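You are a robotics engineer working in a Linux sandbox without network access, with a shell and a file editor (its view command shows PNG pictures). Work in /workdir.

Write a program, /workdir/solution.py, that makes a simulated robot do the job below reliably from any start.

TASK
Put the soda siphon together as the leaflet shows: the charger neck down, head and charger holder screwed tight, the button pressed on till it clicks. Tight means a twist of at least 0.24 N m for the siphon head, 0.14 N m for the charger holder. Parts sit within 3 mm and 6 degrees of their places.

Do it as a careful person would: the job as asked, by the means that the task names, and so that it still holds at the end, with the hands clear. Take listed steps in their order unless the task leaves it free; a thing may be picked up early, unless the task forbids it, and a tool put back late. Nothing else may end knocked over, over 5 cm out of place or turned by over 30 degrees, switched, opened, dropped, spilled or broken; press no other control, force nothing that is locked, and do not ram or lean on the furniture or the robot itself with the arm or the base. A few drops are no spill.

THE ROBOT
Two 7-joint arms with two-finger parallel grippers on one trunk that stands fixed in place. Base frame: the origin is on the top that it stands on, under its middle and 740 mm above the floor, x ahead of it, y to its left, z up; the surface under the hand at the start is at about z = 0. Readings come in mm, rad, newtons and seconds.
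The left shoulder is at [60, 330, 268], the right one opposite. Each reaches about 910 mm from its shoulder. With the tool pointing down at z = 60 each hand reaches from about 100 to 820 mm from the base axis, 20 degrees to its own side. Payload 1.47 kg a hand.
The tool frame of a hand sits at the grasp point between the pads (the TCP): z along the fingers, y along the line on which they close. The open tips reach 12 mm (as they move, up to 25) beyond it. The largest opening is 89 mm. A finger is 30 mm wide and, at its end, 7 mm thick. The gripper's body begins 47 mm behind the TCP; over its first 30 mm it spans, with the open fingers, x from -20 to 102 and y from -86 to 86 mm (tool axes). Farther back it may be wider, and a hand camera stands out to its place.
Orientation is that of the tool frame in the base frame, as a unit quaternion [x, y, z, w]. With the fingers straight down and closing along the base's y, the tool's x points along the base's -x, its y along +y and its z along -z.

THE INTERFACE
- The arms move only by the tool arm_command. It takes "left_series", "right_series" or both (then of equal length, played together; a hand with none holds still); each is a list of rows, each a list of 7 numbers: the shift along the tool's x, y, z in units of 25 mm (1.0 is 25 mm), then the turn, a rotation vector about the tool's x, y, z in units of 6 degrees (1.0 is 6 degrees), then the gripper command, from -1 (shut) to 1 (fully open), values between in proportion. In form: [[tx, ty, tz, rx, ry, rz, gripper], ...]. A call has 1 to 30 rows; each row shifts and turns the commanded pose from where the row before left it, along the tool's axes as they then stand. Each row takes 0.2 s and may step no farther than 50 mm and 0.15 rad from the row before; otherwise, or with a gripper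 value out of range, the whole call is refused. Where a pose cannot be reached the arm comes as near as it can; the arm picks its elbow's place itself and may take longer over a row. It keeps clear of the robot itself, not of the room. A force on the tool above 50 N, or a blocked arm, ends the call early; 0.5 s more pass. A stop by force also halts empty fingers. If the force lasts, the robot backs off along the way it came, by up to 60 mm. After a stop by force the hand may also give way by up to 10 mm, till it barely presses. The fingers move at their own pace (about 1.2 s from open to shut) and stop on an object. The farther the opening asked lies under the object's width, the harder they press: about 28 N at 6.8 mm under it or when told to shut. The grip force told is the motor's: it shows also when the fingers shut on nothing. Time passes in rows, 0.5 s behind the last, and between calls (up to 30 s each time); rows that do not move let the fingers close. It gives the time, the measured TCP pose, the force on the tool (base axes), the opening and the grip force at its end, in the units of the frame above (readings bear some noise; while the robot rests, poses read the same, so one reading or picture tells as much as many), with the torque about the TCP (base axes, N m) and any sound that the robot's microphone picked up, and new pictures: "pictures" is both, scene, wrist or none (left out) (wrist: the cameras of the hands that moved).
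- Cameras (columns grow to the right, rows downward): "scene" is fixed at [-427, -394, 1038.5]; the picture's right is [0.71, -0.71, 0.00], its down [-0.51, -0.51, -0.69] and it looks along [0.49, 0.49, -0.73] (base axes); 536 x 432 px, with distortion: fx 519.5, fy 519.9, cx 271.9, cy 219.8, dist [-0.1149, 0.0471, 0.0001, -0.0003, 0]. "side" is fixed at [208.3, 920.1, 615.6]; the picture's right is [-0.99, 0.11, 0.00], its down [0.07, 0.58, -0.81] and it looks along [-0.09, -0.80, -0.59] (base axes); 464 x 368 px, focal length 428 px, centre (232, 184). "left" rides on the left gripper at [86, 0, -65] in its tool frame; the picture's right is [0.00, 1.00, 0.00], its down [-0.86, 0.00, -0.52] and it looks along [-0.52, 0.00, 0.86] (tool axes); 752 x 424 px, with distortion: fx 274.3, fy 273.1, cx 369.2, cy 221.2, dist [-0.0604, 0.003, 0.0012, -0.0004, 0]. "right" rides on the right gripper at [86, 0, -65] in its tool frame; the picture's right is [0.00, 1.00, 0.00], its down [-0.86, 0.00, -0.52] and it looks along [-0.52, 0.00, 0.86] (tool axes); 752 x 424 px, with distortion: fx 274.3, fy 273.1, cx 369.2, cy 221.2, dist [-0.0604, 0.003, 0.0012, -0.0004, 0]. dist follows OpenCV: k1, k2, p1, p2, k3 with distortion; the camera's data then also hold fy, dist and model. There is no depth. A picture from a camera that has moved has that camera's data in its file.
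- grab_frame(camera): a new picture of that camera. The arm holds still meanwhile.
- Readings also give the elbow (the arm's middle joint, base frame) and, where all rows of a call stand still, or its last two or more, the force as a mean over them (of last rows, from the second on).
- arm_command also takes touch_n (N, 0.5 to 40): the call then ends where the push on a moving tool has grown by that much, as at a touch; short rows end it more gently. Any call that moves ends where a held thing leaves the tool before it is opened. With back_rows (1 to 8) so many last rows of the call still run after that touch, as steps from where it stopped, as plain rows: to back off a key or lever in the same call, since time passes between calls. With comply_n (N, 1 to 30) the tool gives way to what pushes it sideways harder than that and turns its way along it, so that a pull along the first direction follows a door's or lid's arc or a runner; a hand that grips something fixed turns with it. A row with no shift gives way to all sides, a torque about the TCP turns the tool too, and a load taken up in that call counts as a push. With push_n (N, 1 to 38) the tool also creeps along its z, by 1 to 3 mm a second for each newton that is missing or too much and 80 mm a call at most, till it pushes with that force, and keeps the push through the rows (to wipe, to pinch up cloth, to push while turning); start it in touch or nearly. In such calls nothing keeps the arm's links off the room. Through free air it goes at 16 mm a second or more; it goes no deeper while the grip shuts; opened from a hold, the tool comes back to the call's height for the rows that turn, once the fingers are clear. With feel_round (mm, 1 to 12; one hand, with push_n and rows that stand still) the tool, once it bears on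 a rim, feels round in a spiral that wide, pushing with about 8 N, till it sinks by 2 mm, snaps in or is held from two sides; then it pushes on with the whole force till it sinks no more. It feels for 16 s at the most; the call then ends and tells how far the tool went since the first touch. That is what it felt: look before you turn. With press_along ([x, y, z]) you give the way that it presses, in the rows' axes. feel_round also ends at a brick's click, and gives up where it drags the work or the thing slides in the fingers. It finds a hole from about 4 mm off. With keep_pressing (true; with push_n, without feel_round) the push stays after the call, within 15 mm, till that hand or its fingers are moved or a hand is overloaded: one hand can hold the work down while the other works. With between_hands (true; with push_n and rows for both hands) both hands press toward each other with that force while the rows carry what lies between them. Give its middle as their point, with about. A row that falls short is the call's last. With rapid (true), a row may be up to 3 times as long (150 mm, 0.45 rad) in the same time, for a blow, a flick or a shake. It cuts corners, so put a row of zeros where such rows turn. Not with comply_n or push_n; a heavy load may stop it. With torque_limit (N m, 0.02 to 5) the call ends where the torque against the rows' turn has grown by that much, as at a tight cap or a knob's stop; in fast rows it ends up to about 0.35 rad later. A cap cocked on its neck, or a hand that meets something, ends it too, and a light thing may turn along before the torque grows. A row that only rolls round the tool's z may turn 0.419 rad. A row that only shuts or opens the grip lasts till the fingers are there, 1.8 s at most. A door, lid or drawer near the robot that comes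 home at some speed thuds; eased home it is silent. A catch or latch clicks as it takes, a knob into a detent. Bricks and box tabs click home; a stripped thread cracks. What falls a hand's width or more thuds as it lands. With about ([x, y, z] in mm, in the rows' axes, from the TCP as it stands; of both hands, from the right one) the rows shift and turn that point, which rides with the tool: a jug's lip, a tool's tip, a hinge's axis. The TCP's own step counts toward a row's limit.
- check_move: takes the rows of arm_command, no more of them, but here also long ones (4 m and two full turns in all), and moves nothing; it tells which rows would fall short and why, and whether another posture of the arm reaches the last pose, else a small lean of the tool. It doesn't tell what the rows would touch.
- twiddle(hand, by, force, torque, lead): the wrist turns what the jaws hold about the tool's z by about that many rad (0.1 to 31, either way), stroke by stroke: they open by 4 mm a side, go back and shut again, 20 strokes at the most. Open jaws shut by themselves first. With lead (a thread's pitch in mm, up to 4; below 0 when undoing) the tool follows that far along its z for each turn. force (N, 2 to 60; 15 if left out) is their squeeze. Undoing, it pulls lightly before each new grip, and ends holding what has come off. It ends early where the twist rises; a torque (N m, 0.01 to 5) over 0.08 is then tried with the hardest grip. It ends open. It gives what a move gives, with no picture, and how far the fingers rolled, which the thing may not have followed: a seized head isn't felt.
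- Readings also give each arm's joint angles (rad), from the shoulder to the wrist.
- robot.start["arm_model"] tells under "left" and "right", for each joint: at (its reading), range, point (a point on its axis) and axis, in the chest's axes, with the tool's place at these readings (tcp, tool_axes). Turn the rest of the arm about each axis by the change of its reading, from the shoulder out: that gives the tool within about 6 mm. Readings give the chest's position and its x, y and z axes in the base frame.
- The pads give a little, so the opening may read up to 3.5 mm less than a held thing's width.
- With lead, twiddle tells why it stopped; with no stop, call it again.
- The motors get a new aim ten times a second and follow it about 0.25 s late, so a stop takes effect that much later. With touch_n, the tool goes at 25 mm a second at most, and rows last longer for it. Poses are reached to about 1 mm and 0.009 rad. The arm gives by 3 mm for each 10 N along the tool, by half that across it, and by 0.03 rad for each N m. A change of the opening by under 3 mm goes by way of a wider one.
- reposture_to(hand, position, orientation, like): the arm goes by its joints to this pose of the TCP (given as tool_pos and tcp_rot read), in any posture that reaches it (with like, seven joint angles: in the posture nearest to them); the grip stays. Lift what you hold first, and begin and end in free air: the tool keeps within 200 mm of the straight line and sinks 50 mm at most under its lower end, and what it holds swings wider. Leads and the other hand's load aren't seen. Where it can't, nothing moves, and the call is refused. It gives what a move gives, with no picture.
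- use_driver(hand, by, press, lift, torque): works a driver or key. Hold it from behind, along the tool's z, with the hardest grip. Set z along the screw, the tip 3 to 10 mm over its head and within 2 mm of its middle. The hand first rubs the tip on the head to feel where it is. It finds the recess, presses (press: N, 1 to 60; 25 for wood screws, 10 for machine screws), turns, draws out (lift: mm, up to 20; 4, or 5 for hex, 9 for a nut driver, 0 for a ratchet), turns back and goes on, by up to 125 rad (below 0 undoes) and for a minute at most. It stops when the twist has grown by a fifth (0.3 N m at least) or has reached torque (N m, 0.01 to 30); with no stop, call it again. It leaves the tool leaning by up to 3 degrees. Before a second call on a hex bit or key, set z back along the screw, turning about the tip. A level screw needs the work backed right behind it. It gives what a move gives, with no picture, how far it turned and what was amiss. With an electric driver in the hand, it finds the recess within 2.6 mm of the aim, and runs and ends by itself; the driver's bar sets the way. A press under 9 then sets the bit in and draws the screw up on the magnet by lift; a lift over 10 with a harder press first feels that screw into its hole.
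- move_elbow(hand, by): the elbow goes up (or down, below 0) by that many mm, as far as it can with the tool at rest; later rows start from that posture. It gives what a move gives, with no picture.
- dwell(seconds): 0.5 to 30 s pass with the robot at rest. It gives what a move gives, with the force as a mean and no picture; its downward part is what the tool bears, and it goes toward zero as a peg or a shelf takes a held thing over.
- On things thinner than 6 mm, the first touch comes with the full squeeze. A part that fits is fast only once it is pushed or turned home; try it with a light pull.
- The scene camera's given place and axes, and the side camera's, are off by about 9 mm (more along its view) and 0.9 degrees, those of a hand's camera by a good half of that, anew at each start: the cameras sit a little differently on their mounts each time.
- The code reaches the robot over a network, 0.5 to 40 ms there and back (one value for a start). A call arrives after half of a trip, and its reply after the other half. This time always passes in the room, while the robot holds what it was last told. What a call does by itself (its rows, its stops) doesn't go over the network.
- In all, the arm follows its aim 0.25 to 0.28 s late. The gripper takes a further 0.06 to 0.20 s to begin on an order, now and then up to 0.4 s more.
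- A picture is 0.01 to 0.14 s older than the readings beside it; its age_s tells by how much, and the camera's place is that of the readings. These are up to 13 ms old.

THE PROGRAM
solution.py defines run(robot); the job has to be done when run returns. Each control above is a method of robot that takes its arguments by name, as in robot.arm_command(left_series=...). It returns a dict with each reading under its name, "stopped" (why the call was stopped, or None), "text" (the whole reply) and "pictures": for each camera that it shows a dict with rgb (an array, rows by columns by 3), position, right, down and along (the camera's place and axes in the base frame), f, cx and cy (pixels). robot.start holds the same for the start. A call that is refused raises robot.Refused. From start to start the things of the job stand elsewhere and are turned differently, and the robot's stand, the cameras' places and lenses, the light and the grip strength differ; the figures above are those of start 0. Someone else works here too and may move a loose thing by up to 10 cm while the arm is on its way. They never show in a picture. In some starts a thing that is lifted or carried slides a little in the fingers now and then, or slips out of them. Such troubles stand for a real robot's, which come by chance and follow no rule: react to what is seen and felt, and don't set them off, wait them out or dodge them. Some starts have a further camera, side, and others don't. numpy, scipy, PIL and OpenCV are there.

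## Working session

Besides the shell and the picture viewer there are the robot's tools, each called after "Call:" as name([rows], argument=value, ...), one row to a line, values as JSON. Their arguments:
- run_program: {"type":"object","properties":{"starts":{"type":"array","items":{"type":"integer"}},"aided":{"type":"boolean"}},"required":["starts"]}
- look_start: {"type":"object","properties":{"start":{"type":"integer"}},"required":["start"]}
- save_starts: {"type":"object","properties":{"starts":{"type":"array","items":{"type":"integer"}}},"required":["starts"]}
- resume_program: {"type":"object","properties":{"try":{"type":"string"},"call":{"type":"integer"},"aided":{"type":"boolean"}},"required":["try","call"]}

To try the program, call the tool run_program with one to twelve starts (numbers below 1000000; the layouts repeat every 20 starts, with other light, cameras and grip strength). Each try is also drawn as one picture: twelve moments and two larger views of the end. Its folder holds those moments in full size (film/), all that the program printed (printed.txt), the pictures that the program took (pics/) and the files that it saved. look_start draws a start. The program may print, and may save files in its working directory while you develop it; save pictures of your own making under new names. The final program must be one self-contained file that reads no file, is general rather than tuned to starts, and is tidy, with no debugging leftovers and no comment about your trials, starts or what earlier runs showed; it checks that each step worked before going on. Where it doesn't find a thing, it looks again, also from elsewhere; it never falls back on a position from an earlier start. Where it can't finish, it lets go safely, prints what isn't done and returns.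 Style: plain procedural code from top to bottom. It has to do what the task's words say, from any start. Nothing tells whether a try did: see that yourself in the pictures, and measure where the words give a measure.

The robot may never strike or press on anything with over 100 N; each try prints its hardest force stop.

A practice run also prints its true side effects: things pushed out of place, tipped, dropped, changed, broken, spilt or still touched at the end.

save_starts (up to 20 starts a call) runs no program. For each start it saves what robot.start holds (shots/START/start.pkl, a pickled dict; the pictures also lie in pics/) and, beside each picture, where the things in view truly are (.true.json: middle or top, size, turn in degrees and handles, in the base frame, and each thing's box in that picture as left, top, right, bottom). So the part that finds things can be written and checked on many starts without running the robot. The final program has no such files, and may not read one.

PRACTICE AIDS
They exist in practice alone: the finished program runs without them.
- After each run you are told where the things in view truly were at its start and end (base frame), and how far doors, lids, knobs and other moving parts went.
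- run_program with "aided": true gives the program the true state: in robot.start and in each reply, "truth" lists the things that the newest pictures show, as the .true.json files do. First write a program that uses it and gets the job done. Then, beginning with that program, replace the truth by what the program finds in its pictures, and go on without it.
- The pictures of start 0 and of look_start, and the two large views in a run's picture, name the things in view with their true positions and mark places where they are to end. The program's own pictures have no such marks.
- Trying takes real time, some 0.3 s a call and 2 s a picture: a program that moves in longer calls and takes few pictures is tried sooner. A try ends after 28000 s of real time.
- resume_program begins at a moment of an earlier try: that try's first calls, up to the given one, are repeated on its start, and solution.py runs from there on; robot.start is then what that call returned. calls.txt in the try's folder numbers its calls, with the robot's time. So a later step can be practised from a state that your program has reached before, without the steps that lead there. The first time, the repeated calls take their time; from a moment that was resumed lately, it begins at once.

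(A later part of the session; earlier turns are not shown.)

```bash
cd /workdir; sed -n 146,250p runs/030_start20/printed.txt | cut -c1-190; cat dev/p4_shapes.py
```

```text
[924]   look button [239.55 265.62   0.  ] 0.74 off truth [-2.45 -0.38  0.  ] true tilt 0 
[929]   shut on button 18.7 28.0 [ 0.3 -0.1  0.3]
[942]   call right [ 556.7 -254.6  126.1] F [-0.6  0.2  0.5] Tz 0.01 w 88.9 0.1  ['heard: thud']
[942] DROPPED button [ 542.5 -222.5    0. ] h 104 [([358.0, -357.0, 9.0], 86)]
Trouble: test drop.
[942] ^
[979] found button [ 357.34 -356.39    0.  ] 0.66 off [-0.66  0.61  1.  ]
[979] plan_fetching button right rating 34 [-0.09 -0.36 -0.    2.82 -0.    0.69  2.01] tool z [ 0.  0. -1.]
[987]   look button [ 357.43 -358.12    0.  ] 0.48 off truth [-0.57 -1.12  1.  ] true tilt 86 
[987]   rest button 13.613039068320235 26.466992426018074 0.0 1.5707963267948963
Trouble: the button does not lie as it seemed to.
[987] ^
[987] plan_fetching button left rating 32 [ 1.26  1.19 -0.04  0.59 -0.2   1.27 -1.9 ] tool z [ 0.25 -0.01 -0.97]
[1003]   look button [ 363.34 -357.74    9.4 ] 0.77 off truth [ 5.34 -0.74 10.4 ] true tilt 86 
[1003]   rest button 30.247570752255964 34.06063795335699 1.5707963267948963 1.5707963267948963
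Trouble: the button does not lie as it seemed to.
[1003] ^
[1003] plan_fetching button right rating 26 [-0.09 -0.12  0.    2.54 -0.01  0.97 -0.02] tool z [-0.25  0.01 -0.97]
[1017]   look button [ 350.62 -356.38    9.4 ] 0.74 off truth [-7.38  0.62 10.4 ] true tilt 86 
[1017]   rest button 29.746764160367775 28.652835390028642 1.5707963267948963 0.0
[1023]   shut on button 18.8 28.0 [0.  0.7 0.6]
[1026] plan_placing button right rating 24 [ 0.83  0.08  0.46  2.34 -2.26  0.78  2.56] tool z [ 0.74  0.62 -0.25]
[1035]   look bottle [357.86 225.45   0.  ] 0.59 off truth [2.86 1.45 0.  ] true tilt 0 head off truth [2.96 1.24 0.  ] yaw 0 true tilt 0
[1035]   load button slid [-0.17  0.6   1.02] swung 0.4 0.63 off truth [ 0.65 -0.26  2.4 ] true tilt 1 | before off truth [-0.45 -0.41  2.81] true tilt 1
[1040]   call right [369.7 242.1 210.7] F [ 0.5 -0.6  0.6] Tz -0.02 w 18.8 28.4 stopped in row 4 (right hand): the force on the tool changed by as much as was asked; the  
[1040]   lowered button short 12.6 aside [-0.49  0.  ] [ 0.5 -0.6  0.6] 
[1044]   call right [370.8 243.4 209.9] F [-0.5  0.1  1.2] Tz 0.01 w 18.8 28.0 stopped in row 4 (right hand): the force on the tool changed by as much as was asked; the  
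[1044]   lowered button short 11.9 aside [0.77 1.23] [-0.5  0.1  1.2] 
[1047]   call right [368.9 241.8 211. ] F [0.7 0.2 1. ] Tz 0.03 w 18.8 27.6 stopped in row 3 (right hand): the force on the tool changed by as much as was asked; the  
[1047]   lowered button short 12.9 aside [-1.29 -0.3 ] [0.7 0.2 1. ] 
[1052]   call right [372.1 241.6 209.8] F [ 1.9 -0.7  0.7] Tz -0.02 w 18.8 28.3 stopped in row 5 (right hand): the force on the tool changed by as much as was asked; the  
[1052]   lowered button short 11.7 aside [ 1.91 -0.5 ] [ 1.9 -0.7  0.7] 
[1057]   call right [369.  244.1 210.9] F [0.3 0.6 1.4] Tz -0.03 w 18.8 28.2 stopped in row 4 (right hand): the force on the tool changed by as much as was asked; the  
[1057]   lowered button short 12.8 aside [-1.19  2.  ] [0.3 0.6 1.4] 
[1060]   call right [369.8 239.9 210.7] F [0.4 0.1 0.9] Tz -0.01 w 18.8 28.3 stopped in row 4 (right hand): the force on the tool changed by as much as was asked; the  
[1060]   lowered button short 12.7 aside [-0.23 -2.27] [0.4 0.1 0.9] 
Trouble: the button does not go in.
[1060] ^
[1063] plan_placing button right rating 22 [ 1.7   0.09 -0.44  2.32 -2.25  0.72  2.59] tool z [ 0.74  0.62 -0.25]
[1067]   look bottle [357.63 225.36   0.  ] 0.58 off truth [2.63 1.36 0.  ] true tilt 0 head off truth [2.74 1.14 0.  ] yaw 0 true tilt 0
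[1067]   load button slid [-0.43  0.07 -0.02] swung 0.1 0.64 off truth [ 1.64 -0.25  2.25] true tilt 2 | before off truth [ 1.7  -0.11  2.67] true tilt 2
[1073]   call right [370.1 242.4 210.5] F [-0.5  0.2 -0.3] Tz 0.03 w 18.8 28.0 stopped in row 4 (right hand): the force on the tool changed by as much as was asked; the  
[1073]   lowered button short 12.0 aside [0.07 0.18] [-0.5  0.2 -0.3] 
[1078]   call right [371.  243.8 210.1] F [0.4 0.3 0.4] Tz -0.03 w 18.8 28.4 stopped in row 5 (right hand): the force on the tool changed by as much as was asked; the  
[1078]   lowered button short 11.6 aside [1.16 1.5 ] [0.4 0.3 0.4] 
[1083]   call right [369.2 241.6 210.6] F [-0.8  0.6  1.1] Tz 0.02 w 18.8 27.9 stopped in row 4 (right hand): the force on the tool changed by as much as was asked; the  
[1083]   lowered button short 12.1 aside [-0.76 -0.66] [-0.8  0.6  1.1] 
[1086]   call right [372.2 242.7 209.7] F [ 0.6 -0.2 -0.3] Tz 0.01 w 18.8 28.4 stopped in row 4 (right hand): the force on the tool changed by as much as was asked; the  
[1086]   lowered button short 11.2 aside [2.24 0.44] [ 0.6 -0.2 -0.3] 
[1090]   call right [368.3 243.8 210.8] F [0.  0.  1.4] Tz 0.01 w 18.8 28.3 stopped in row 4 (right hand): the force on the tool changed by as much as was asked; the  
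[1090]   lowered button short 12.3 aside [-1.62  1.62] [0.  0.  1.4] 
[1095]   call right [370.3 239.9 210.6] F [-0.2 -0.9  0.2] Tz 0.01 w 18.8 27.8 stopped in row 4 (right hand): the force on the tool changed by as much as was asked; the  
[1095]   lowered button short 12.0 aside [ 0.15 -2.24] [-0.2 -0.9  0.2] 
Trouble: the button does not go in.
[1096] ^
Trouble: the arms found no way there.
[1098] ^
[1098] plan_placing button right rating 24 [ 0.84  0.08  0.44  2.33 -2.25  0.76  2.55] tool z [ 0.74  0.62 -0.25]
[1101]   look bottle [357.46 225.81   0.  ] 0.58 off truth [2.46 1.81 0.  ] true tilt 0 head off truth [2.56 1.59 0.  ] yaw -0 true tilt 0
[1101]   load button slid [-2.3  -0.14 -1.03] swung -0.7 0.63 off truth [0.48 0.26 5.31] true tilt 4 | before off truth [1.79 1.17 7.26] true tilt 4
[1108]   call right [370.4 243.4 210.5] F [-0.4 -0.5  0.4] Tz -0.01 w 18.8 28.2 stopped in row 5 (right hand): the force on the tool changed by as much as was asked; the  
[1108]   lowered button short 10.2 aside [-0.53 -0.07] [-0.4 -0.5  0.4] 
[1113]   call right [371.4 242.1 210.4] F [-0.1 -0.5  0.5] Tz 0.01 w 18.8 28.1 stopped in row 4 (right hand): the force on the tool changed by as much as was asked; the  
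[1113]   lowered button short 10.2 aside [ 0.36 -1.05] [-0.1 -0.5  0.5] 
[1118]   call right [370.8 244.4 212.1] F [-1.2  0.4  0.4] Tz 0.0 w 18.8 28.1 stopped in row 4 (right hand): the force on the tool changed by as much as was asked; the  
[1118]   lowered button short 11.9 aside [-0.03  1.11] [-1.2  0.4  0.4] 
[1123]   call right [370.2 241.5 210.4] F [0.5 0.4 1.6] Tz 0.01 w 18.8 27.6 stopped in row 5 (right hand): the force on the tool changed by as much as was asked; the  
[1123]   lowered button short 10.3 aside [-0.59 -1.78] [0.5 0.4 1.6] 
[1127]   call right [373.6 244.1 213.3] F [-0.1  0.6  1.2] Tz -0.02 w 18.8 27.7 stopped in row 3 (right hand): the force on the tool changed by as much as was asked; the  
[1127]   lowered button short 13.3 aside [2.92 0.94] [-0.1  0.6  1.2] 
[1132]   call right [368.8 244.1 211. ] F [ 0.4 -0.8  0.5] Tz 0.0 w 18.8 28.0 stopped in row 5 (right hand): the force on the tool changed by as much as was asked; the  
[1132]   lowered button short 10.9 aside [-1.91  0.78] [ 0.4 -0.8  0.5] 
Trouble: the button does not go in.
[1133] ^
[1136] plan_laying right right rating 29 [ 0.66 -0.47 -0.14  2.91  0.28  0.72  1.36] tool z [-0.12  0.21 -0.97]
[1142]   call right [381.8 -77.7 151. ] F [-0.4  0.3 -0.3] Tz 0.02 w 0.0 22.6 stopped (right hand): the held thing left the tool; the commanded pose is now the measured ['heard: thud']
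Trouble: the button left the fingers.
[1142] ^
[1144]   call right [381.5 -75.5 151.8] F [-0.4  0.1  0.1] Tz 0.01 w 45.7 0.0  ['heard: thud']
[1177] found button [216.12 105.04   1.52] 0.36 off [913.12 823.04 741.52]
[1177] plan_fetching button right rating 21 [ 1.24  0.18  0.    2.22 -0.    0.74  2.62] tool z [ 0.  0. -1.]
[1205]   look button [216.12 105.04   1.52] 0.00 off truth [913.12 823.04 741.52] true tilt 180 
Trouble: the button is not where it was.
[1205] ^
[1247] found button [226.32  94.75  25.04] 0.42 off [923.32 812.75 765.04]
[1247] plan_fetching button left rating 13 [ 1.13 -0.14  0.12  2.61 -0.43  1.04 -0.62] tool z [ 0.26  0.4  -0.88]
[1282]   look button [228.38  97.47  25.04] 0.55 off truth [925.38 815.47 765.04] true tilt 180 
[1282]   rest button 6.433928034729816 6.27283310103181 2.9400399457076216 1.5707963267948963
[1290]   shut on button 17.1 27.8 [ 0.1  0.2 -0.4]
[1292] plan_laying left left rating 33 [ 0.9   0.4  -0.06  2.06  1.07  1.07 -2.34] tool z [-0.58 -0.48 -0.66]
[1344] found button [ 246.29 -144.14    9.4 ] 0.41 off [943.29 573.86 749.4 ]
[1344] plan_fetching button left rating 36 [ 1.15  0.53 -0.    1.66  0.07  1.19  0.24] tool z [-0.16  0.19 -0.97]
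[1358]   look button [ 244.26 -144.95    9.4 ] 0.25 off truth [941.26 573.05 749.4 ] true tilt 180 
Trouble: the button is not where it was.
[1358] ^
[1403] found button [ 252.04 -160.92    9.4 ] 0.46 off [949.04 557.08 749.4 ]
[1403] plan_fetching button left rating 35 [ 1.24  0.2   0.01  2.27 -0.3   0.48  0.82] tool z [ 0.19 -0.15 -0.97]
[1414]   look button [ 255.31 -158.17    9.4 ] 0.33 off truth [952.31 559.83 749.4 ] true tilt 180 
[1414]   rest button 4.62419468282636 9.776553207701012 1.5707963267948963 1.5707963267948963
Trouble: the button does not lie as it seemed to.
[1414] ^
[1414] plan_fetching button left rating 36 [1.15 0.53 0.   1.66 0.08 1.19 0.26] tool z [-0.16  0.19 -0.97]
[1418]   look button [ 245.07 -144.33    9.4 ] 0.23 off truth [942.07 573.67 749.4 ] true tilt 180 
Trouble: the button is not where it was.
[1418] ^


# ---------------------------------------------------------------- what the things look like

PAINTS = {'table': (185, 175, 135), 'red': (200, 60, 45), 'dark red': (95, 28, 18), 'yellow': (225, 185, 45),
          'gold': (150, 105, 25), 'teal': (35, 110, 95), 'dark teal': (8, 35, 32), 'black': (40, 40, 42),
          'wood': (180, 120, 65), 'white': (225, 225, 222), 'cream': (190, 185, 165), 'grey': (175, 175, 175),
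          'hole': (85, 82, 75), 'bore': (50, 32, 8), 'chrome': (140, 138, 125)}
PAINT_NAMES = list(PAINTS)


def turned(*outline, foot=(0, 0, 0), axis=UP):
    """A turned solid. Its outline lists radius, height and the paint up to the next corner."""
    corners = np.array([corner[:2] for corner in outline], float)
    for i in range(1, len(corners)):
        if abs(corners[i, 1] - corners[i - 1, 1]) < 0.02:
            corners[i, 1] += 0.03
    axes = Rotation.align_vectors([axis], [UP])[0].as_matrix()
    return {'pose': (np.array(foot, float), axes), 'corners': corners,
            'paints': np.array([PAINT_NAMES.index(corner[2]) for corner in outline[:-1]])}


def rod(start, end, radius, paint):
    way = np.subtract(end, start, dtype=float)
    length = np.linalg.norm(way)
    return turned((0, 0, paint), (radius, 0, paint), (radius, length, paint), (0, length), foot=start, axis=way / length)


def block(middle, size, paint, axes=np.eye(3)):
    return {'pose': (np.array(middle, float), axes), 'half': np.array(size) / 2, 'paint': PAINT_NAMES.index(paint)}


SHAPES = {
    'bottle': [turned((0, 0, 'black'), (29, 0, 'black'), (29.8, 2, 'black'), (29.8, 11.5, 'teal'), (29.7, 102, 'teal'),
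                      (29.4, 104.5, 'teal'), (28, 111, 'teal'), (25, 115, 'teal'), (20, 122, 'teal'), (17, 126, 'teal'),
                      (17.7, 136, 'teal'), (16.3, 140, 'teal'), (13.5, 140, 'dark teal'), (13.5, 20, 'dark teal'), (0, 20))],
    'level tube': [turned((6.2, 0, 'white'), (10.3, 0, 'cream'), (12, 2, 'cream'), (12, 32, 'cream'), (16.6, 32, 'cream'),
                          (16.6, 41, 'white'), (8.7, 41, 'hole'), (8.7, 6, 'hole'), (6.2, 5, 'hole'), (6.2, 0))],
    'riser tube': [turned((2.3, 0, 'grey'), (4.3, 0, 'grey'), (4.3, 120, 'grey'), (13, 120, 'grey'), (13, 123, 'white'),
                          (6, 123, 'white'), (6, 135, 'white'), (5.2, 136, 'white'), (2.3, 136, 'black'), (2.3, 0))],
    'gasket': [turned((6.5, 1.4, 'red'), (15.9, 0.8, 'red'), (15.9, 7.2, 'red'), (6.5, 6.6, 'dark red'), (6.5, 1.4))],
    'head': [turned((0, 22, 'black'), (18, 22, 'black'), (18, -0.5, 'black'), (25.3, -0.5, 'black'), (25.3, 38.5, 'black'),
                    (23.8, 44.6, 'black'), (22.5, 46, 'black'), (13.2, 46, 'chrome'), (13.2, 63, 'chrome'), (12.2, 70, 'chrome'),
                    (10.5, 70, 'hole'), (10.5, 58, 'hole'), (4, 46, 'black'), (0, 46)),
             rod((41, 0, 26), (41, 0, 45.3), 10, 'black'), block((30, 0, 35), (20, 14.8, 14), 'black'),
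             rod((41, 0, 45.3), (41, 0, 53.5), 3.5, 'chrome'),
             rod((49, 0, 33), (68, 0, 31), 3.6, 'chrome'), rod((67, 0, 32), (77.2, 0, 16), 3.6, 'chrome')],
    'button': [turned((0, 13, 'bore'), (3.7, 1, 'yellow'), (9.4, 1, 'yellow'), (9.4, 13.6, 'yellow'),
                      (8.8, 14.4, 'yellow'), (0, 14.4))],
    'charger': [turned((0, 0, 'gold'), (3.9, 0, 'gold'), (3.9, 6, 'gold'), (5.2, 9.5, 'gold'), (8.7, 15, 'gold'), (8.7, 55.5, 'gold'),
                       (7.6, 59.6, 'gold'), (4.4, 63.3, 'gold'), (0, 64.3))],
    'holder': [turned((0, 66, 'hole'), (13.5, 66, 'hole'), (13.5, 0, 'chrome'), (18, 0, 'chrome'), (18.2, 36.6, 'black'),
                      (18.2, 59.6, 'chrome'), (18, 65, 'chrome'), (16.1, 69.6, 'chrome'), (12.4, 72, 'chrome'), (0, 72))],
    'rack': [block((0, 0, 20), RACK_SIZE, 'wood'), rod((0, 0, 40), (0, 0, 75), 7.5, 'chrome')],
    'leaflet': [block((0, -20.5, 134), (420, 299, 2), 'white', turn_by([LEAFLET_SLOPE, 0, 0]))],
}
HEIGHT = {name: max(foot[2] + height for foot, height, _ in bulk) for name, bulk in BULK.items()} | {'leaflet': LEAFLET_SIZE[2]}
SPAN = {name: height / 2 + 15 for name, height in HEIGHT.items()} | {'bottle': 190, 'head': 85, 'rack': 120, 'leaflet': 270}


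def solids_of(name, pose):
    return [dict(solid, pose=compose(place, solid['pose'])) for piece, place in pieces_of(name, pose) for solid in SHAPES[piece]]


def points_on(solid):
    """Points all over a turned solid, about 1.2 mm apart."""
    corners = solid['corners']
    rings = np.vstack([np.linspace(a, b, 1 + int(np.linalg.norm(b - a) / 1.2), endpoint=False) for a, b in zip(corners, corners[1:])])
    points = [radius * heading(angle) + UP * height for radius, height in rings
              for angle in np.linspace(0, 2 * math.pi, 2 + int(5.2 * radius))[1:]]
    return solid['pose'][0] + points @ solid['pose'][1].T


def skin_of(name, pose):
    if name + ' skin' not in state:
        state[name + ' skin'] = np.vstack([points_on(solid) for solid in SHAPES[name] if 'corners' in solid])
    return pose[0] + state[name + ' skin'] @ pose[1].T


def hand_solids(view, but):
    """The fingers of a camera's own hand, and what they hold unless it is the thing named."""
    width = view['openings'][view['name']]
    pads = [block((0, side * (width / 2 + 6), tip_reach(width) - 28), (30, 12, 56), 'black') for side in (-1, 1)]
    held = solids_of(*view['held']) if view['held'] and view['held'][0] != but else []
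    return [dict(solid, pose=compose(view['tool'], solid['pose'])) for solid in pads + held]


def cast_on(solid, origin, rays):
    """How far rays go till they meet a solid, and the paint and the normal there."""
    place, rot = solid['pose']
    start, ways = (origin - place) @ rot, rays @ rot
    if 'half' in solid:
        ways = np.where(np.abs(ways) < 1e-9, 1e-9, ways)
        enter, leave = [(side * np.sign(ways) * solid['half'] - start) / ways for side in (-1, 1)]
        far = np.where((enter.max(1) < leave.min(1)) & (enter.max(1) > 0), enter.max(1), np.inf)
        return far, np.full(len(rays), solid['paint']), -np.sign(ways) * np.eye(3)[enter.argmax(1)] @ rot.T
    (radii, heights), (widening, rise) = solid['corners'][:-1].T, np.diff(solid['corners'], axis=0).T
    at_start, growth = radii + (start[2] - heights) * widening / rise, ways[:, 2:] * widening / rise
    a = (ways[:, :2] ** 2).sum(1, keepdims=True) - growth ** 2
    b = (ways[:, :2] @ start[:2])[:, None] - at_start * growth
    square = b * b - a * (start[:2] @ start[:2] - at_start ** 2)
    fars = (-b - np.sign(rise) * np.sqrt(np.maximum(square, 0))) / np.where(a == 0, 1e-12, a)
    share = (start[2] + fars * ways[:, 2:] - heights) / rise
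    fars[(square < 0) | (share < 0) | (share > 1) | (fars < 0)] = np.inf
    piece, far = fars.argmin(1), fars.min(1)
    outward = unit((start + np.minimum(far, 1e4)[:, None] * ways) * [1, 1, 0] + 1e-9)
    return far, solid['paints'][piece], unit(outward * rise[piece, None] - UP * widening[piece, None]) @ rot.T


def cast(solids, origin, rays):
    """What rays meet first: one of the solids, or the table."""
    hits = [(-origin[2] / np.minimum(rays[:, 2], -1e-3), np.zeros(len(rays), int), np.tile(UP, (len(rays), 1)))]
    hits += [cast_on(solid, origin, rays) for solid in solids]
    first = np.argmin([hit[0] for hit in hits], 0), np.arange(len(rays))
    return [np.array(values)[first] for values in zip(*hits)]


def edges_of(solid, origin, spacing):
    """Spots where a solid may show an edge to a camera, and the edge's direction at each."""
    place, rot = solid['pose']
    spots, directions, lines = [], [], []
    if 'half' in solid:
        for along, a, b in np.ndindex(3, 2, 2):
            lines.append([np.roll([end, 2 * a - 1, 2 * b - 1], along) * solid['half'] for end in (-1, 1)])
    else:
        eye, corners = (origin - place) @ rot, solid['corners']
        for radius, height in corners[corners[:, 0] > 0]:
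            count = max(int(2 * math.pi * radius / spacing), 10)
            angles = (np.arange(count) + 0.5) * 2 * math.pi / count + math.atan2(eye[1], eye[0])
            ring = np.column_stack([np.cos(angles), np.sin(angles), np.zeros(count)])
            spots.append(radius * ring + UP * height)
            directions.append(np.cross(UP, ring))
        for (r0, z0), (r1, z1) in zip(corners, corners[1:]):
            cosine = (r0 + (eye[2] - z0) * (r1 - r0) / (z1 - z0)) / (math.hypot(*eye[:2]) + 1e-9)
            for side in (-1, 1) if z1 > z0 and abs(cosine) < 1 else ():
                out = heading(math.atan2(eye[1], eye[0]) + side * math.acos(cosine))
                lines.append([r0 * out + UP * z0, r1 * out + UP * z1])
    for start, end in lines:
        count = round(np.linalg.norm(np.cross(end - start, unit(start - (origin - place) @ rot))) / spacing)
        spots.append(start + np.outer((np.arange(count) + 0.5) / max(count, 1), end - start))
        directions.append(np.tile(unit(end - start), (count, 1)))
    return np.vstack(spots) @ rot.T + place, np.vstack(directions) @ rot.T
```

```bash
cd /workdir; for d in runs/02[5-7]*/ runs/030_start{25,30,32}/; do echo $d; grep -B1 -A0 "load button" $d/printed.txt | cut -c1-170 | head -4;  grep "lowered button" $d/printed.txt | cut -c1-100 | head -8; done 2>/dev/null | grep -v "^--" | head -150
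```

```text
runs/025_start20/
[605]   look bottle [356.85 226.17   0.  ] 0.61 off truth [-0.15  1.17  0.  ] true tilt 0 head off truth [0.1  1.17 0.  ] yaw 0 true tilt 0
[605]   load button slid [-4.17  0.39  5.53] swung -3.5 0.59 off truth [ 1.85 -1.53 -4.3 ] true tilt 0 | before off truth [-0.64  1.88  1.2 ] true tilt 0
[624]   lowered button short -5.4 aside [ 0.32 -1.04] [ 0.6 -0.4 -0.3] heard: snap
runs/025_start21/
runs/025_start22/
runs/025_start23/
runs/025_start24/
[776]   look bottle [169.46 113.39   0.  ] 0.74 off truth [ 0.46 -0.61  0.  ] true tilt 0 head off truth [ 0.41  0.06 -0.  ] yaw 0 true tilt 0
[776]   load button slid [-0.11  0.74  0.98] swung 0.2 0.55 off truth [ 0.78 -0.71 -1.08] true tilt 0 | before off truth [ 0.62  0.02 -0.11] true tilt 0
[792]   lowered button short -1.3 aside [-0.03 -0.78] [0.2 1.1 0.8] heard: snap
runs/025_start25/
[654]   look bottle [ 288.05 -198.13    0.  ] 0.74 off truth [ 0.05 -0.13  0.  ] true tilt 0 head off truth [-0.51  0.27  0.  ] yaw 0 true tilt 0
[654]   load button slid [-0.73  0.37  0.95] swung -0.2 0.70 off truth [-0.07  0.64 -0.77] true tilt 0 | before off truth [-0.11  0.24  0.41] true tilt 0
[668]   lowered button short -1.2 aside [0.05 0.05] [-0.8 -0.2 -1.4] heard: snap
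runs/025_start26/
[992]   look bottle [ 14.15 181.06   0.  ] 0.73 off truth [-0.85  0.06  0.  ] true tilt 0 head off truth [-0.28 -0.52  0.  ] yaw -1 true tilt 0
[992]   load button slid [-1.29 -0.3  -0.35] swung 0.0 0.38 off truth [-1.53 -0.82  0.05] true tilt 0 | before off truth [-0.22 -0.66 -0.3 ] true tilt 0
[1005]   lowered button short 6.1 aside [0.39 0.39] [-1.3 -0.7 -0.1] 
[1013]   lowered button short 0.3 aside [-0.63  0.6 ] [-0.6  0.   0.8] heard: snap
runs/025_start28/
[697]   look bottle [ 246.58 -122.81    0.  ] 0.79 off truth [-0.42  0.19  0.  ] true tilt 0 head off truth [-1.14  0.14  0.  ] yaw 0 true tilt 0
[697]   load button slid [-0.25 -0.26  1.48] swung 0.3 0.52 off truth [-1.39 -0.13 -1.07] true tilt 0 | before off truth [-1.05 -0.29  0.4 ] true tilt 0
[709]   lowered button short 4.3 aside [0.01 0.3 ] [-0.6 -0.6 -0.7] 
[721]   lowered button short -1.1 aside [-1.19 -0.66] [ 0.3  0.9 -0.9] heard: snap
runs/025_start29/
runs/025_start30/
[736]   look bottle [101.57 -87.28   0.  ] 0.77 off truth [-1.43 -1.28  0.  ] true tilt 0 head off truth [-0.59 -0.58 -0.  ] yaw -0 true tilt 0
[736]   load button slid [-0.87 -0.12  0.01] swung -0.8 0.64 off truth [-0.83 -1.54 -0.43] true tilt 0 | before off truth [-1.31 -2.14  0.  ] true tilt 0
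[750]   lowered button short 0.2 aside [1.44 0.62] [-0.8 -0.5  0.9] heard: snap
runs/025_start32/
[674]   look bottle [258.97  78.39   0.  ] 0.66 off truth [0.97 0.39 0.  ] true tilt 0 head off truth [0.22 0.35 0.  ] yaw -0 true tilt 0
[674]   load button slid [-0.26 -0.07  0.16] swung -0.0 0.46 off truth [ 0.07 -0.47 -0.42] true tilt 0 | before off truth [-0.15 -0.7  -0.4 ] true tilt 0
[690]   lowered button short 0.3 aside [-1.14 -0.28] [ 0.6 -0.4 -2.2] heard: snap
runs/025_start39/
runs/026_start22/
[562]   look bottle [228.08 214.22   0.  ] 0.58 off truth [-1.92  1.22  0.  ] true tilt 0 head off truth [-1.35  0.54  0.  ] yaw 1 true tilt 0
[562]   load button slid [-0.19  1.01  0.69] swung 0.4 0.57 off truth [-1.36  0.87 -0.31] true tilt 0 | before off truth [-0.28  0.56  0.21] true tilt 0
[567]   lowered button short -0.5 aside [ 0.61 -0.01] [ 0.5 -0.4  1.3] heard: snap
runs/026_start23/
[482]   look bottle [367.53 115.01   0.  ] 0.72 off truth [-0.47  1.01  0.  ] true tilt 0 head off truth [-0.28  0.26 -0.  ] yaw -0 true tilt 0
[482]   load button slid [-0.65 -0.58  0.09] swung 0.1 0.60 off truth [-0.21  0.82 -0.09] true tilt 0 | before off truth [0.61 0.49 0.  ] true tilt 0
[490]   lowered button short -0.2 aside [-0.56 -0.07] [ 0.1 -0.1  0.6] heard: snap
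runs/026_start29/
[416]   look bottle [275.8  306.16   0.  ] 0.67 off truth [0.8  1.16 0.  ] true tilt 0 head off truth [1.05 1.33 0.  ] yaw 0 true tilt 0
[416]   load button slid [-0.58  0.3   0.52] swung -0.1 0.55 off truth [ 0.89  1.78 -0.02] true tilt 0 | before off truth [0.64 1.18 0.51] true tilt 0
[424]   lowered button short 0.1 aside [-0.42 -0.2 ] [1.  0.4 1.2] heard: snap
runs/026_start31/
runs/026_start33/
[423]   look bottle [256.79 429.29   0.  ] 0.72 off truth [-0.21  0.29  0.  ] true tilt 0 head off truth [0.26 0.52 0.  ] yaw -0 true tilt 0
[423]   load button slid [-0.83  0.6   0.16] swung -0.3 0.45 off truth [ 0.15  1.21 -0.36] true tilt 0 | before off truth [0.6  0.35 0.  ] true tilt 0
[430]   lowered button short -0.4 aside [-0.47  0.04] [-0.5  1.4 -0.6] heard: snap
runs/026_start35/
[422]   look bottle [334.8  163.45   0.  ] 0.69 off truth [ 0.8  -0.55  0.  ] true tilt 0 head off truth [ 0.72  0.01 -0.  ] yaw -0 true tilt 0
[422]   load button slid [ -4.19   0.76 -14.79] swung 179.0 0.49 off truth [ 0.38  0.12 14.48] true tilt 0 | before off truth [-0.13  0.62 -0.89] true tilt 0
[501]   look bottle [334.06 163.26   0.  ] 0.75 off truth [ 0.06 -0.74  0.  ] true tilt 0 head off truth [-0.02 -0.17 -0.  ] yaw 0 true tilt 0
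[507]   lowered button short 8.1 aside [0.37 0.04] [0.  0.7 0.2] 
[512]   lowered button short 8.2 aside [-1.13 -0.97] [ 0.6 -0.1  0.5] 
[517]   lowered button short 7.9 aside [1.05 1.51] [0.1 0.7 0.4] 
[522]   lowered button short 7.9 aside [-1.11 -0.84] [ 0.2 -0.7  0.3] 
[527]   lowered button short 7.9 aside [ 0.79 -1.74] [0.3 0.  0.5] 
[533]   lowered button short 7.9 aside [0.1  1.81] [-0.4  0.2  1.9] 
[544]   lowered button short 9.5 aside [ 0.74 -0.38] [ 0.  -0.9  0.5] 
[549]   lowered button short 9.7 aside [1.14 0.12] [ 0.1 -0.4  0.7] 
runs/026_start37/
[474]   look bottle [159.89  55.8    0.  ] 0.67 off truth [-0.11 -0.2   0.  ] true tilt 0 head off truth [-0.42 -0.57  0.  ] yaw 0 true tilt 0
[474]   load button slid [ -3.79  -0.23 -14.85] swung 179.5 0.32 off truth [-0.58  0.1  14.73] true tilt 0 | before off truth [-0.37  0.   -0.6 ] true tilt 0
[554]   look bottle [159.66  55.95   0.  ] 0.79 off truth [-0.34 -0.05  0.  ] true tilt 0 head off truth [-0.65 -0.42  0.  ] yaw 0 true tilt 0
[560]   lowered button short 8.6 aside [-0.07 -0.31] [-0.1 -0.2  0.8] 
[565]   lowered button short 8.7 aside [-0.97 -0.11] [0.1 0.6 1.1] 
[570]   lowered button short 8.5 aside [ 1.03 -0.21] [-0.1  1.6  1.2] 
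[574]   lowered button short 8.7 aside [-0.36  1.47] [-0.7 -0.7  0.1] 
[578]   lowered button short 8.6 aside [-1.66 -1.68] [-0.2  0.9  1.4] 
[581]   lowered button short 8.3 aside [ 2.34 -0.28] [1.  1.7 1. ] 
[592]   lowered button short 8.1 aside [ 0.23 -0.42] [-0.2 -0.2  0.9] 
[598]   lowered button short 8.0 aside [-0.85  0.7 ] [0.8 0.8 1.7] 
runs/026_start39/
runs/027_start21/
[501]   look bottle [ 228.09 -381.75   -0.  ] 0.70 off truth [ 0.09 -0.75 -0.  ] true tilt 0 head off truth [ 0.35 -0.07 -0.  ] yaw -1 true tilt 0
[501]   load button slid [-0.89  0.14  0.2 ] swung 0.3 0.53 off truth [ 0.64 -0.17 -0.58] true tilt 0 | before off truth [ 1.24  0.52 -0.6 ] true tilt 0
[508]   lowered button short 0.1 aside [0.26 0.07] [ 0.5 -0.9  0.2] heard: snap
runs/027_start27/
[484]   look bottle [ 172.37 -122.17    0.  ] 0.72 off truth [ 0.37 -0.17  0.  ] true tilt 0 head off truth [ 0.04 -0.22 -0.  ] yaw 0 true tilt 0
[484]   load button slid [-0.2   0.33  1.22] swung -0.1 0.48 off truth [-0.33 -1.07 -1.71] true tilt 1 | before off truth [-0.52 -0.74 -0.5 ] true tilt 1
[491]   lowered button short -0.8 aside [ 0.47 -0.82] [ 0.5 -0.8 -0.3] heard: snap
runs/027_start31/
[482]   look bottle [238.53 256.78   0.  ] 0.77 off truth [-0.47 -0.22  0.  ] true tilt 0 head off truth [-0.78  0.15  0.  ] yaw -0 true tilt 0
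[482]   load button slid [-0.34  0.53  1.  ] swung 0.5 0.60 off truth [-1.23  0.4  -0.6 ] true tilt 0 | before off truth [-0.63  0.59  0.4 ] true tilt 0
[488]   lowered button short -0.7 aside [-0.42  0.34] [-0.4 -0.6  0.9] heard: snap
runs/027_start34/
[475]   look bottle [ 130.21 -168.08    0.  ] 0.77 off truth [ 0.21 -1.08  0.  ] true tilt 0 head off truth [ 0.29 -0.7   0.  ] yaw 0 true tilt 0
[475]   load button slid [-1.19  0.85  0.88] swung 0.3 0.58 off truth [ 0.24 -1.07 -1.37] true tilt 0 | before off truth [ 1.43 -0.23 -0.5 ] true tilt 0
[482]   lowered button short -0.7 aside [0.14 0.52] [-0.5 -0.3 -2.5] heard: snap
runs/027_start35/
[456]   look bottle [337.56 166.38   0.  ] 0.71 off truth [ 0.56 -0.62  0.  ] true tilt 0 head off truth [ 0.82  0.07 -0.  ] yaw 1 true tilt 0
[456]   load button slid [-0.52  0.76 -0.31] swung -0.5 0.55 off truth [ 0.98 -0.04  0.23] true tilt 0 | before off truth [ 0.54  0.71 -0.2 ] true tilt 0
[463]   lowered button short 0.4 aside [-0.89 -1.13] [0.8 0.4 0.4] heard: snap
runs/027_start36/
[446]   look bottle [ 260.46 -189.16    0.  ] 0.68 off truth [ 0.46 -1.16  0.  ] true tilt 0 head off truth [-0.26 -1.06  0.  ] yaw 0 true tilt 0
[446]   load button slid [-0.34  0.78 -0.01] swung -0.4 0.35 off truth [ 0.05 -1.53 -0.2 ] true tilt 0 | before off truth [-0.47 -0.86 -0.3 ] true tilt 0
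[454]   lowered button short 0.2 aside [ 0.56 -0.7 ] [ 0.   0.3 -1.2] heard: snap
runs/027_start37/
[440]   look bottle [159.52  58.2    0.  ] 0.70 off truth [-0.48  0.2   0.  ] true tilt 0 head off truth [-0.56 -0.23  0.  ] yaw 0 true tilt 0
[440]   load button slid [-0.16 -0.6   0.3 ] swung -0.7 0.35 off truth [-0.87 -1.06  0.05] true tilt 0 | before off truth [-0.24 -0.94  0.3 ] true tilt 0
[447]   lowered button short -0.2 aside [ 0.13 -0.92] [-0.9 -0.6 -1. ] heard: snap
runs/027_start39/
[716]   look bottle [264.62  92.21   0.  ] 0.71 off truth [-0.38 -0.79  0.  ] true tilt 0 head off truth [-0.34 -1.34  0.  ] yaw -0 true tilt 0
[716]   load button slid [-1.11  0.16 -1.26] swung -0.5 0.27 off truth [-0.29 -1.04  1.28] true tilt 1 | before off truth [ 0.46 -0.22  0.01] true tilt 1
[723]   lowered button short 1.5 aside [-0.66 -0.24] [ 0.2 -0.5  0.1] heard: snap
runs/030_start25/
[880]   look bottle [ 289.61 -196.67    0.  ] 0.45 off truth [ 0.61 -2.67  0.  ] true tilt 0 head off truth [ 0.65 -3.12  0.  ] yaw 3 true tilt 0
[880]   load button slid [-0.47 -0.7   0.39] swung -0.4 0.60 off truth [-0.69 -0.67  1.16] true tilt 3 | before off truth [-0.08 -0.07  0.8 ] true tilt 3
[912]   look bottle [ 290.57 -196.35    0.  ] 0.51 off truth [ 1.57 -2.35  0.  ] true tilt 0 head off truth [ 1.6 -2.8  0. ] yaw 1 true tilt 0
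[886]   lowered button short 9.8 aside [-0.   -0.41] [0.9 0.3 1.6] 
[889]   lowered button short 9.9 aside [1.35 0.86] [-0.2  0.7  0.7] 
[892]   lowered button short 10.0 aside [-1.4   0.29] [-0.4  0.5  1.3] 
[897]   lowered button short 9.9 aside [ 0.13 -0.24] [-0.6  0.1  1.8] 
[902]   lowered button short 8.5 aside [0.93 2.26] [-0.1  0.5  0.1] 
[907]   lowered button short 9.8 aside [-2.27  0.06] [0.3 0.5 1. ] 
[918]   lowered button short 10.1 aside [-0.16 -1.05] [-0.2  0.   2.1] 
[921]   lowered button short 10.1 aside [ 0.3  -0.14] [-0.4  1.   0.4] 
runs/030_start30/
[2781]   look bottle [182.25  27.12   0.  ] 0.71 off truth [ 0.25 -0.88  0.  ] true tilt 0 head off truth [ 0.75 -0.58  0.  ] yaw -0 true tilt 0
[2781]   load button slid [-0.79  0.71  1.29] swung 0.1 0.53 off truth [ 0.91 -0.89 -0.99] true tilt 0 | before off truth [ 1.9 -0.5  0.3] true tilt 0
[2788]   lowered button short -1.1 aside [0.45 1.08] [-0.7 -0.3  0. ] heard: snap
runs/030_start32/
[937]   look bottle [258.99  72.93   0.  ] 0.52 off truth [-0.01  1.93  0.  ] true tilt 0 head off truth [0.95 1.63 0.  ] yaw -1 true tilt 0
[937]   load button slid [-0.04 -0.38  0.65] swung -0.4 0.58 off truth [-0.87  1.28  1.2 ] true tilt 4 | before off truth [-0.87  0.54  1.32] true tilt 4
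[944]   lowered button short 1.8 aside [ 0.84 -0.22] [-0.8 -0.9 -1.7] heard: snap
```

```bash
cd /workdir; cat dev/p5_fit.py dev/p2_camera.py
```

```text
# ---------------------------------------------------------------- fitting a thing's outline to pictures

# from logarithms of red, green and blue to lightness, redness and yellowness
TINTS = np.array([[0.2, 0.2, 0.2], [1.0, -1.0, 0.0], [0.4, 0.4, -0.8]], np.float32)
DARK = 25.0
PAINT_TINTS = np.log(np.array(list(PAINTS.values())) + DARK) @ TINTS.T


def tints_of(view, blur):
    return cv2.transform(np.log(cv2.GaussianBlur(view['rgb'].astype(np.float32), (0, 0), blur) + DARK), TINTS)


def slopes_of(view, blur):
    """How the tints change along a picture's rows and columns, strong and weak edges made more alike; packed in bytes."""
    if blur not in view:
        rgb = cv2.GaussianBlur(view['rgb'].astype(np.float32), (0, 0), blur)
        level = cv2.GaussianBlur(rgb, (0, 0), 2.0 + blur) + DARK
        slopes = [cv2.transform(cv2.Scharr(rgb, -1, *way) / 32 / level, TINTS) for way in ((1, 0), (0, 1))]
        energy = cv2.GaussianBlur((slopes[0] ** 2 + slopes[1] ** 2).sum(-1), (0, 0), 1.5 + 1.5 * blur)
        scale = 80 / np.sqrt(2.5 * energy + (0.02 / (1 + blur)) ** 2)[..., None]
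        view[blur] = [np.clip(128.5 + scale * slope, 0, 255).astype(np.uint8) for slope in slopes]
    return view[blur]


def middle_of(name, pose):
    return pose[0] + pose[1][:, 2] * HEIGHT[name] / 2


def outline(view, name, pose):
    """The edges that a thing at a pose would show in a view, among the other things; None if hardly any."""
    origin, middle = camera_of(view)[0], middle_of(name, pose)
    pixel = np.linalg.norm(middle - origin) / view['lens'][0, 0]
    own = solids_of(name, pose)
    spacing = max(2.5 * pixel, HEIGHT[name] / 50, 0.02 * max(solid.get('half', [0])[0] for solid in own))
    spots, directions = map(np.vstack, zip(*[edges_of(solid, origin, spacing) for solid in own]))
    inside = project(view, spots)[1]
    if inside.sum() < 12:
        return None
    spots, directions = spots[inside], directions[inside]
    solids = own + (hand_solids(view, name) if view['name'] in HANDS else [])
    for other, other_pose in world.items():
        off_sight = np.linalg.norm(np.cross(middle_of(other, other_pose) - origin, unit(middle - origin)))
        if other != name and off_sight < SPAN[name] + SPAN[other]:
            solids += solids_of(other, other_pose)
    far = np.linalg.norm(spots - origin, axis=1)
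    rays = (spots - origin) / far[:, None]
    across = np.cross(rays, directions)
    weights = np.linalg.norm(across, axis=1)
    across = unit(across + 1e-9)
    both = unit(np.vstack([rays + side * across / view['lens'][0, 0] for side in (-1, 1)]))
    fars, paints, normals = [values.reshape(2, len(spots), *values.shape[1:]) for values in cast(solids, origin, both)]
    shown = (fars.max(0) > far - 1 - 2 * pixel) & (np.abs(fars.min(0) - far) * weights < 8 + 4 * pixel)
    shown &= (paints[0] != paints[1]) | (np.linalg.norm(normals[0] - normals[1], axis=1) > 0.8)
    shown &= robot_depth(view, rays, fingers=False) > far
    if shown.sum() < 8:
        return None
    spots, directions, across, paints = spots[shown], directions[shown], across[shown], paints[:, shown]
    pixels = project(view, spots)[0]
    normal = unit(project(view, spots + 0.1 * directions)[0] - pixels + 1e-9) @ [[0, 1], [-1, 0]]
    normal *= np.sign(((project(view, spots + across)[0] - pixels) * normal).sum(1, keepdims=True))
    change = PAINT_TINTS[paints[1]] - PAINT_TINTS[paints[0]]
    mirror = (paints == PAINT_NAMES.index('chrome')).any(0) & (paints != PAINT_NAMES.index('black')).all(0)
    sure = np.minimum(np.linalg.norm(change, axis=1) / 0.3, 1) * np.where(mirror, 0.2, 0.75)
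    weights = weights[shown] * (0.3 + sure) * np.minimum(spacing / (2.5 * pixel), 1.5)
    return {'view': view, 'spots': spots, 'pixels': pixels, 'normal': normal.astype(np.float32), 'weights': weights,
            'spacing': spacing / pixel,
            'change': (unit(change + 1e-9) * sure[:, None]).astype(np.float32), 'unsure': (1 - sure).astype(np.float32)}


def edge_match(edges, pixels, blur):
    """How well the picture shows each edge at these pixels: up to about 1."""
    by_column, by_row = [(sample(slope, pixels) - np.float32(128)) / 80 for slope in slopes_of(edges['view'], blur)]
    u, v = edges['normal'][:, :1], edges['normal'][:, 1:]
    across, along = u * by_column + v * by_row, u * by_row - v * by_column
    clean = np.sqrt(np.einsum('...i,...i', across, across)) - np.sqrt(np.einsum('...i,...i', along, along))
    return np.einsum('...i,...i', across, edges['change']) + edges['unsure'] * clean


def moved(name, pose, step):
    """A pose after a shift and a turn about the thing's middle."""
    middle, turn = middle_of(name, pose), turn_by(step[3:])
    return middle + step[:3] + turn @ (pose[0] - middle), turn @ pose[1]


def fit_pose(name, views, guess, doubts, blurs=(2.0, 0.7, 0.7)):
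    """Fit a thing's outline to the views. Each row of doubts is a shift and turn by which the guess may be off.

    Returns the pose, and how well the edges match there (0 to about 0.8)."""
    doubts = np.array(doubts, float)
    best, spread = np.zeros(len(doubts)), np.eye(len(doubts))
    for stage, blur in enumerate(blurs):
        pose, start = moved(name, guess, best @ doubts), best
        outlines = [edges for edges in (outline(view, name, pose) for view in views) if edges]
        if not outlines:
            return guess, 0.0
        for edges in outlines:
            shifts = doubts[:, None, :3] + np.cross(doubts[:, None, 3:], edges['spots'] - middle_of(name, pose))
            edges['drift'] = (project(edges['view'], edges['spots'] + 0.05 * shifts)[0] - edges['pixels']) / 0.05
        drift = np.hstack([edges['drift'].reshape(len(doubts), -1) for edges in outlines])
        if stage:
            spread = np.linalg.inv(np.eye(len(doubts)) + drift @ drift.T / drift.shape[1] / blurs[stage - 1] ** 2)
        for round_ in range(len(doubts) + 1):
            count = 100 * len(doubts) if stage == round_ == 0 else 25 * len(doubts)
            tries = np.vstack([best, state['dice'].multivariate_normal(best, spread, count)])
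            scores = sum(edge_match(edges, edges['pixels'] + np.tensordot(tries - start, edges['drift'], 1), blur) @ edges['weights']
                         for edges in outlines)
            order = np.argsort(0.5 * (tries ** 2).sum(1) - scores / 5)
            elite = tries[order[:3 * len(doubts)]]
            best, match = elite[0], scores[order[0]]
            spread = 0.1 * spread + 1.2 * (elite - best).T @ (elite - best) / len(elite)
    return moved(name, guess, best @ doubts), match / (5 + sum(edges['weights'].sum() for edges in outlines))


def level_doubts(shift, turn=0.0):
    """The doubts of a thing that stands on a level."""
    return [[shift, 0, 0, 0, 0, 0], [0, shift, 0, 0, 0, 0]] + ([[0, 0, 0, 0, 0, turn]] if turn else [])


# ---------------------------------------------------------------- cameras

def make_view(name, picture):
    """A picture with its camera's data. The true place of a camera is its told one times its mount."""
    told = (np.array(picture['position'], float),
            Rotation.from_matrix(np.array([picture['right'], picture['down'], picture['along']]).T).as_matrix())
    lens = np.array([[picture['f'], 0, picture['cx']], [0, picture.get('fy', picture['f']), picture['cy']], [0, 0, 1]])
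    view = {'name': name, 'rgb': np.asarray(picture['rgb'], np.uint8), 'told': told, 'lens': lens,
            'dist': np.array(picture.get('dist', np.zeros(5)), float), 'size': np.shape(picture['rgb'])[:2],
            'joints': {hand: joints_of(hand) for hand in HANDS}, 'openings': {hand: opening_of(hand) for hand in HANDS}}
    if name in HANDS:
        view['tool'], view['held'] = tool_of(name), state['load'][name]
        state.setdefault(name + ' view', view)
    return view


def planned_view(hand, joints, tool):
    """What the hand's camera would be from another posture."""
    known = state[hand + ' view']
    view = {key: known[key] for key in ('name', 'lens', 'dist', 'size')}
    view.update(tool=tool, told=compose(tool, compose(invert(known['tool']), known['told'])),
                joints={hand: joints, other_hand(hand): joints_of(other_hand(hand))},
                openings={hand: opening_of(hand) for hand in HANDS})
    return view


def take_view(name):
    reply = state['robot'].grab_frame(camera=name)
    view = make_view(name, reply['pictures'][name])
    keep_view(view, reply)  #DEV
    return view


def camera_of(view):
    mount = state['mount'].get(view['name'])
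    return view['told'] if mount is None else compose(view['told'], mount)


def project(view, points):
    """Pixels of points, and which of them lie in the picture."""
    place, rot = camera_of(view)
    local = (points - place) @ rot
    depth = np.maximum(local[..., 2], 1e-3)
    x, y = np.clip(local[..., 0] / depth, -3, 3), np.clip(local[..., 1] / depth, -3, 3)
    k1, k2, p1, p2, k3 = view['dist']
    r2 = x * x + y * y
    swell = 1 + r2 * (k1 + r2 * (k2 + r2 * k3))
    lens = view['lens']
    u = lens[0, 0] * (x * swell + 2 * p1 * x * y + p2 * (r2 + 2 * x * x)) + lens[0, 2]
    v = lens[1, 1] * (y * swell + p1 * (r2 + 2 * y * y) + 2 * p2 * x * y) + lens[1, 2]
    rows, columns = view['size']
    inside = (local[..., 2] > 5) & (r2 < 3.5) & (u > 1) & (u < columns - 2) & (v > 1) & (v < rows - 2)
    return np.stack([u, v], -1), inside


def lens_rays(view, pixels):
    """Directions of pixels in the camera's own axes."""
    flat = cv2.undistortPointsIter(np.array(pixels, float).reshape(-1, 1, 2), view['lens'], view['dist'], None, None,
                                   (cv2.TERM_CRITERIA_COUNT, 20, 0)).reshape(-1, 2)
    return unit(np.column_stack([flat, np.ones(len(flat))]))


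def on_level(view, pixels, height):
    """Where the pixels' rays meet a level plane."""
    place, rot = camera_of(view)
    rays = lens_rays(view, pixels) @ rot.T
    return place + rays * ((height - place[2]) / np.minimum(rays[:, 2], -1e-3))[:, None]


def sample(image, pixels):
    """Values of an image between its pixels."""
    flat = pixels.reshape(-1, 2).astype(np.float32)
    grid = np.pad(flat, ((0, -len(flat) % 1024), (0, 0))).reshape(-1, 1024, 2)
    values = cv2.remap(image, grid, None, cv2.INTER_LINEAR, borderMode=cv2.BORDER_REPLICATE)
    return values.reshape(-1, *image.shape[2:])[:len(flat)].reshape(*pixels.shape[:-1], *image.shape[2:])


def robot_depth(view, rays, fingers=True):
    """How far rays from a camera go till they meet the robot, with or without the fingers of the camera's own hand."""
    if 'balls' not in view:
        view['balls'] = [FIXED_BALLS]
        for hand in HANDS:
            centres, radii = robot_balls(hand, view['joints'][hand][None], hand_balls(view['openings'][hand]))
            view['balls'].append(np.column_stack([centres[0], radii])[:16 if hand == view['name'] else None])
    balls = np.vstack(view['balls'])
    if fingers and view['name'] in HANDS:
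        own = hand_balls(view['openings'][view['name']])[8:]
        own = own[own[:, 2] > -65] + [0, 0, 0, 2.0 if view['name'] in state['mount'] else 6.0]
        balls = np.vstack([balls, np.column_stack([view['tool'][0] + own[:, :3] @ view['tool'][1].T, own[:, 3]])])
    offsets = (balls[:, :3] - camera_of(view)[0]).astype(np.float32)
    grazing = np.sqrt(np.maximum((offsets ** 2).sum(1) - balls[:, 3] ** 2, 1)).astype(np.float32)
    along = rays.astype(np.float32) @ offsets.T
    return np.where(along > grazing, along, np.float32(1e4)).min(-1)


def depth_map(view, solids=()):
    """How far each pixel sees before the robot, or one of these solids, is in the way."""
    rows, columns = view['size']
    place, rot = camera_of(view)
    grid = np.mgrid[1:rows:4, 1:columns:4][::-1].transpose(1, 2, 0)
    rays = lens_rays(view, grid.reshape(-1, 2)) @ rot.T
    depth = np.min([robot_depth(view, rays)] + [cast_on(solid, place, rays)[0] for solid in solids], 0)
    return cv2.resize(depth.reshape(grid.shape[:2]).astype(np.float32), (columns, rows), interpolation=cv2.INTER_NEAREST)


# ---------------------------------------------------------------- finding how the hand cameras really sit

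def features_of(view):
    if 'features' not in view:
        grey = cv2.cvtColor(view['rgb'], cv2.COLOR_RGB2GRAY)
        finder = cv2.SIFT_create(1500, contrastThreshold=0.02, enable_precise_upscale=True)
        spots, marks = finder.detectAndCompute(grey, (depth_map(view) > 2000).astype(np.uint8))
        if len(spots) < 2:
            view['features'] = np.zeros((0, 3)), None
        else:
            view['features'] = lens_rays(view, [spot.pt for spot in spots]), np.sqrt(marks / marks.sum(1, keepdims=True))
    return view['features']


def matched_rays(views):
    """Pairs of rays to the same spot: for each, the indices of both views and both rays."""
    pairs = []
    for i, first in enumerate(views):
        for j, second in enumerate(views[:i]):
            (rays_a, marks_a), (rays_b, marks_b) = features_of(first), features_of(second)
            if marks_a is None or marks_b is None or np.linalg.norm(first['told'][0] - second['told'][0]) < 40:
                continue
            unlike = np.sqrt(np.maximum(2 - 2 * marks_a @ marks_b.T, 0))
            best, ranked = unlike.argmin(1), np.partition(unlike, 1, axis=1)
            good = (ranked[:, 0] < 0.8 * ranked[:, 1]) & (unlike.argmin(0)[best] == np.arange(len(best)))
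            pairs += [[i, j, *rays_a[k], *rays_b[best[k]]] for k in np.flatnonzero(good)]
    return np.array(pairs).reshape(-1, 8)


def meet_rays(views, pairs):
    """Where paired rays come nearest, by how many pixels they miss, and whether they cross well."""
    cameras = [camera_of(view) for view in views]
    places, rots = np.array([c[0] for c in cameras]), np.array([c[1] for c in cameras])
    i, j = pairs[:, 0].astype(int), pairs[:, 1].astype(int)
    a, b = np.einsum('nij,nj->ni', rots[i], pairs[:, 2:5]), np.einsum('nij,nj->ni', rots[j], pairs[:, 5:8])
    base, normal = places[j] - places[i], np.cross(a, b)
    sine = np.linalg.norm(normal, axis=1) + 1e-9
    far_a = (np.cross(base, b) * normal).sum(1) / sine ** 2
    far_b = (np.cross(base, a) * normal).sum(1) / sine ** 2
    miss = 274 * (base * normal).sum(1) / sine / np.hypot(far_a, far_b)
    sound = (np.minimum(far_a, far_b) > 60) & (np.maximum(far_a, far_b) < 2000) & (sine > 0.06)
    return (places[i] + a * far_a[:, None] + places[j] + b * far_b[:, None]) / 2, miss, sound


def calibrate(views):
    """Fit both hand cameras' mounts so that rays to the same spots meet. Returns those spots."""
    pairs = matched_rays(views)
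    doubt = np.tile([6.0] * 3 + [0.012] * 3, 2)

    def misses(values, chosen):
        for hand, six in zip(HANDS, (values * doubt).reshape(2, 6)):
            state['mount'][hand] = six[:3], turn_by(six[3:])
        return np.concatenate([meet_rays(views, chosen)[1], 0.3 * values])

    values = np.zeros(12)
    for gate, scale in ((20, 4.0), (6, 1.0), (2, 0.4), (1.2, 0.3)):
        misses(values, pairs)
        _, miss, sound = meet_rays(views, pairs)
        chosen = pairs[sound & (np.abs(miss) < gate)]
        fit = least_squares(misses, values, args=(chosen,), loss='cauchy', f_scale=scale)
        values = fit.x
    misses(values, chosen)
    spread = 0.35 * np.sqrt(np.diag(np.linalg.inv(fit.jac.T @ fit.jac))) * doubt
    state['mount doubt'] = dict(zip(HANDS, spread.reshape(2, 6)[:, :3].max(1)))
    log('calibration', len(pairs), len(chosen), 'median miss', np.median(np.abs(fit.fun)), values * doubt * np.tile([1] * 3 + [57.3] * 3, 2), spread * np.tile([1] * 3 + [57.3] * 3, 2))  #DEV
    return meet_rays(views, chosen)[0]
```

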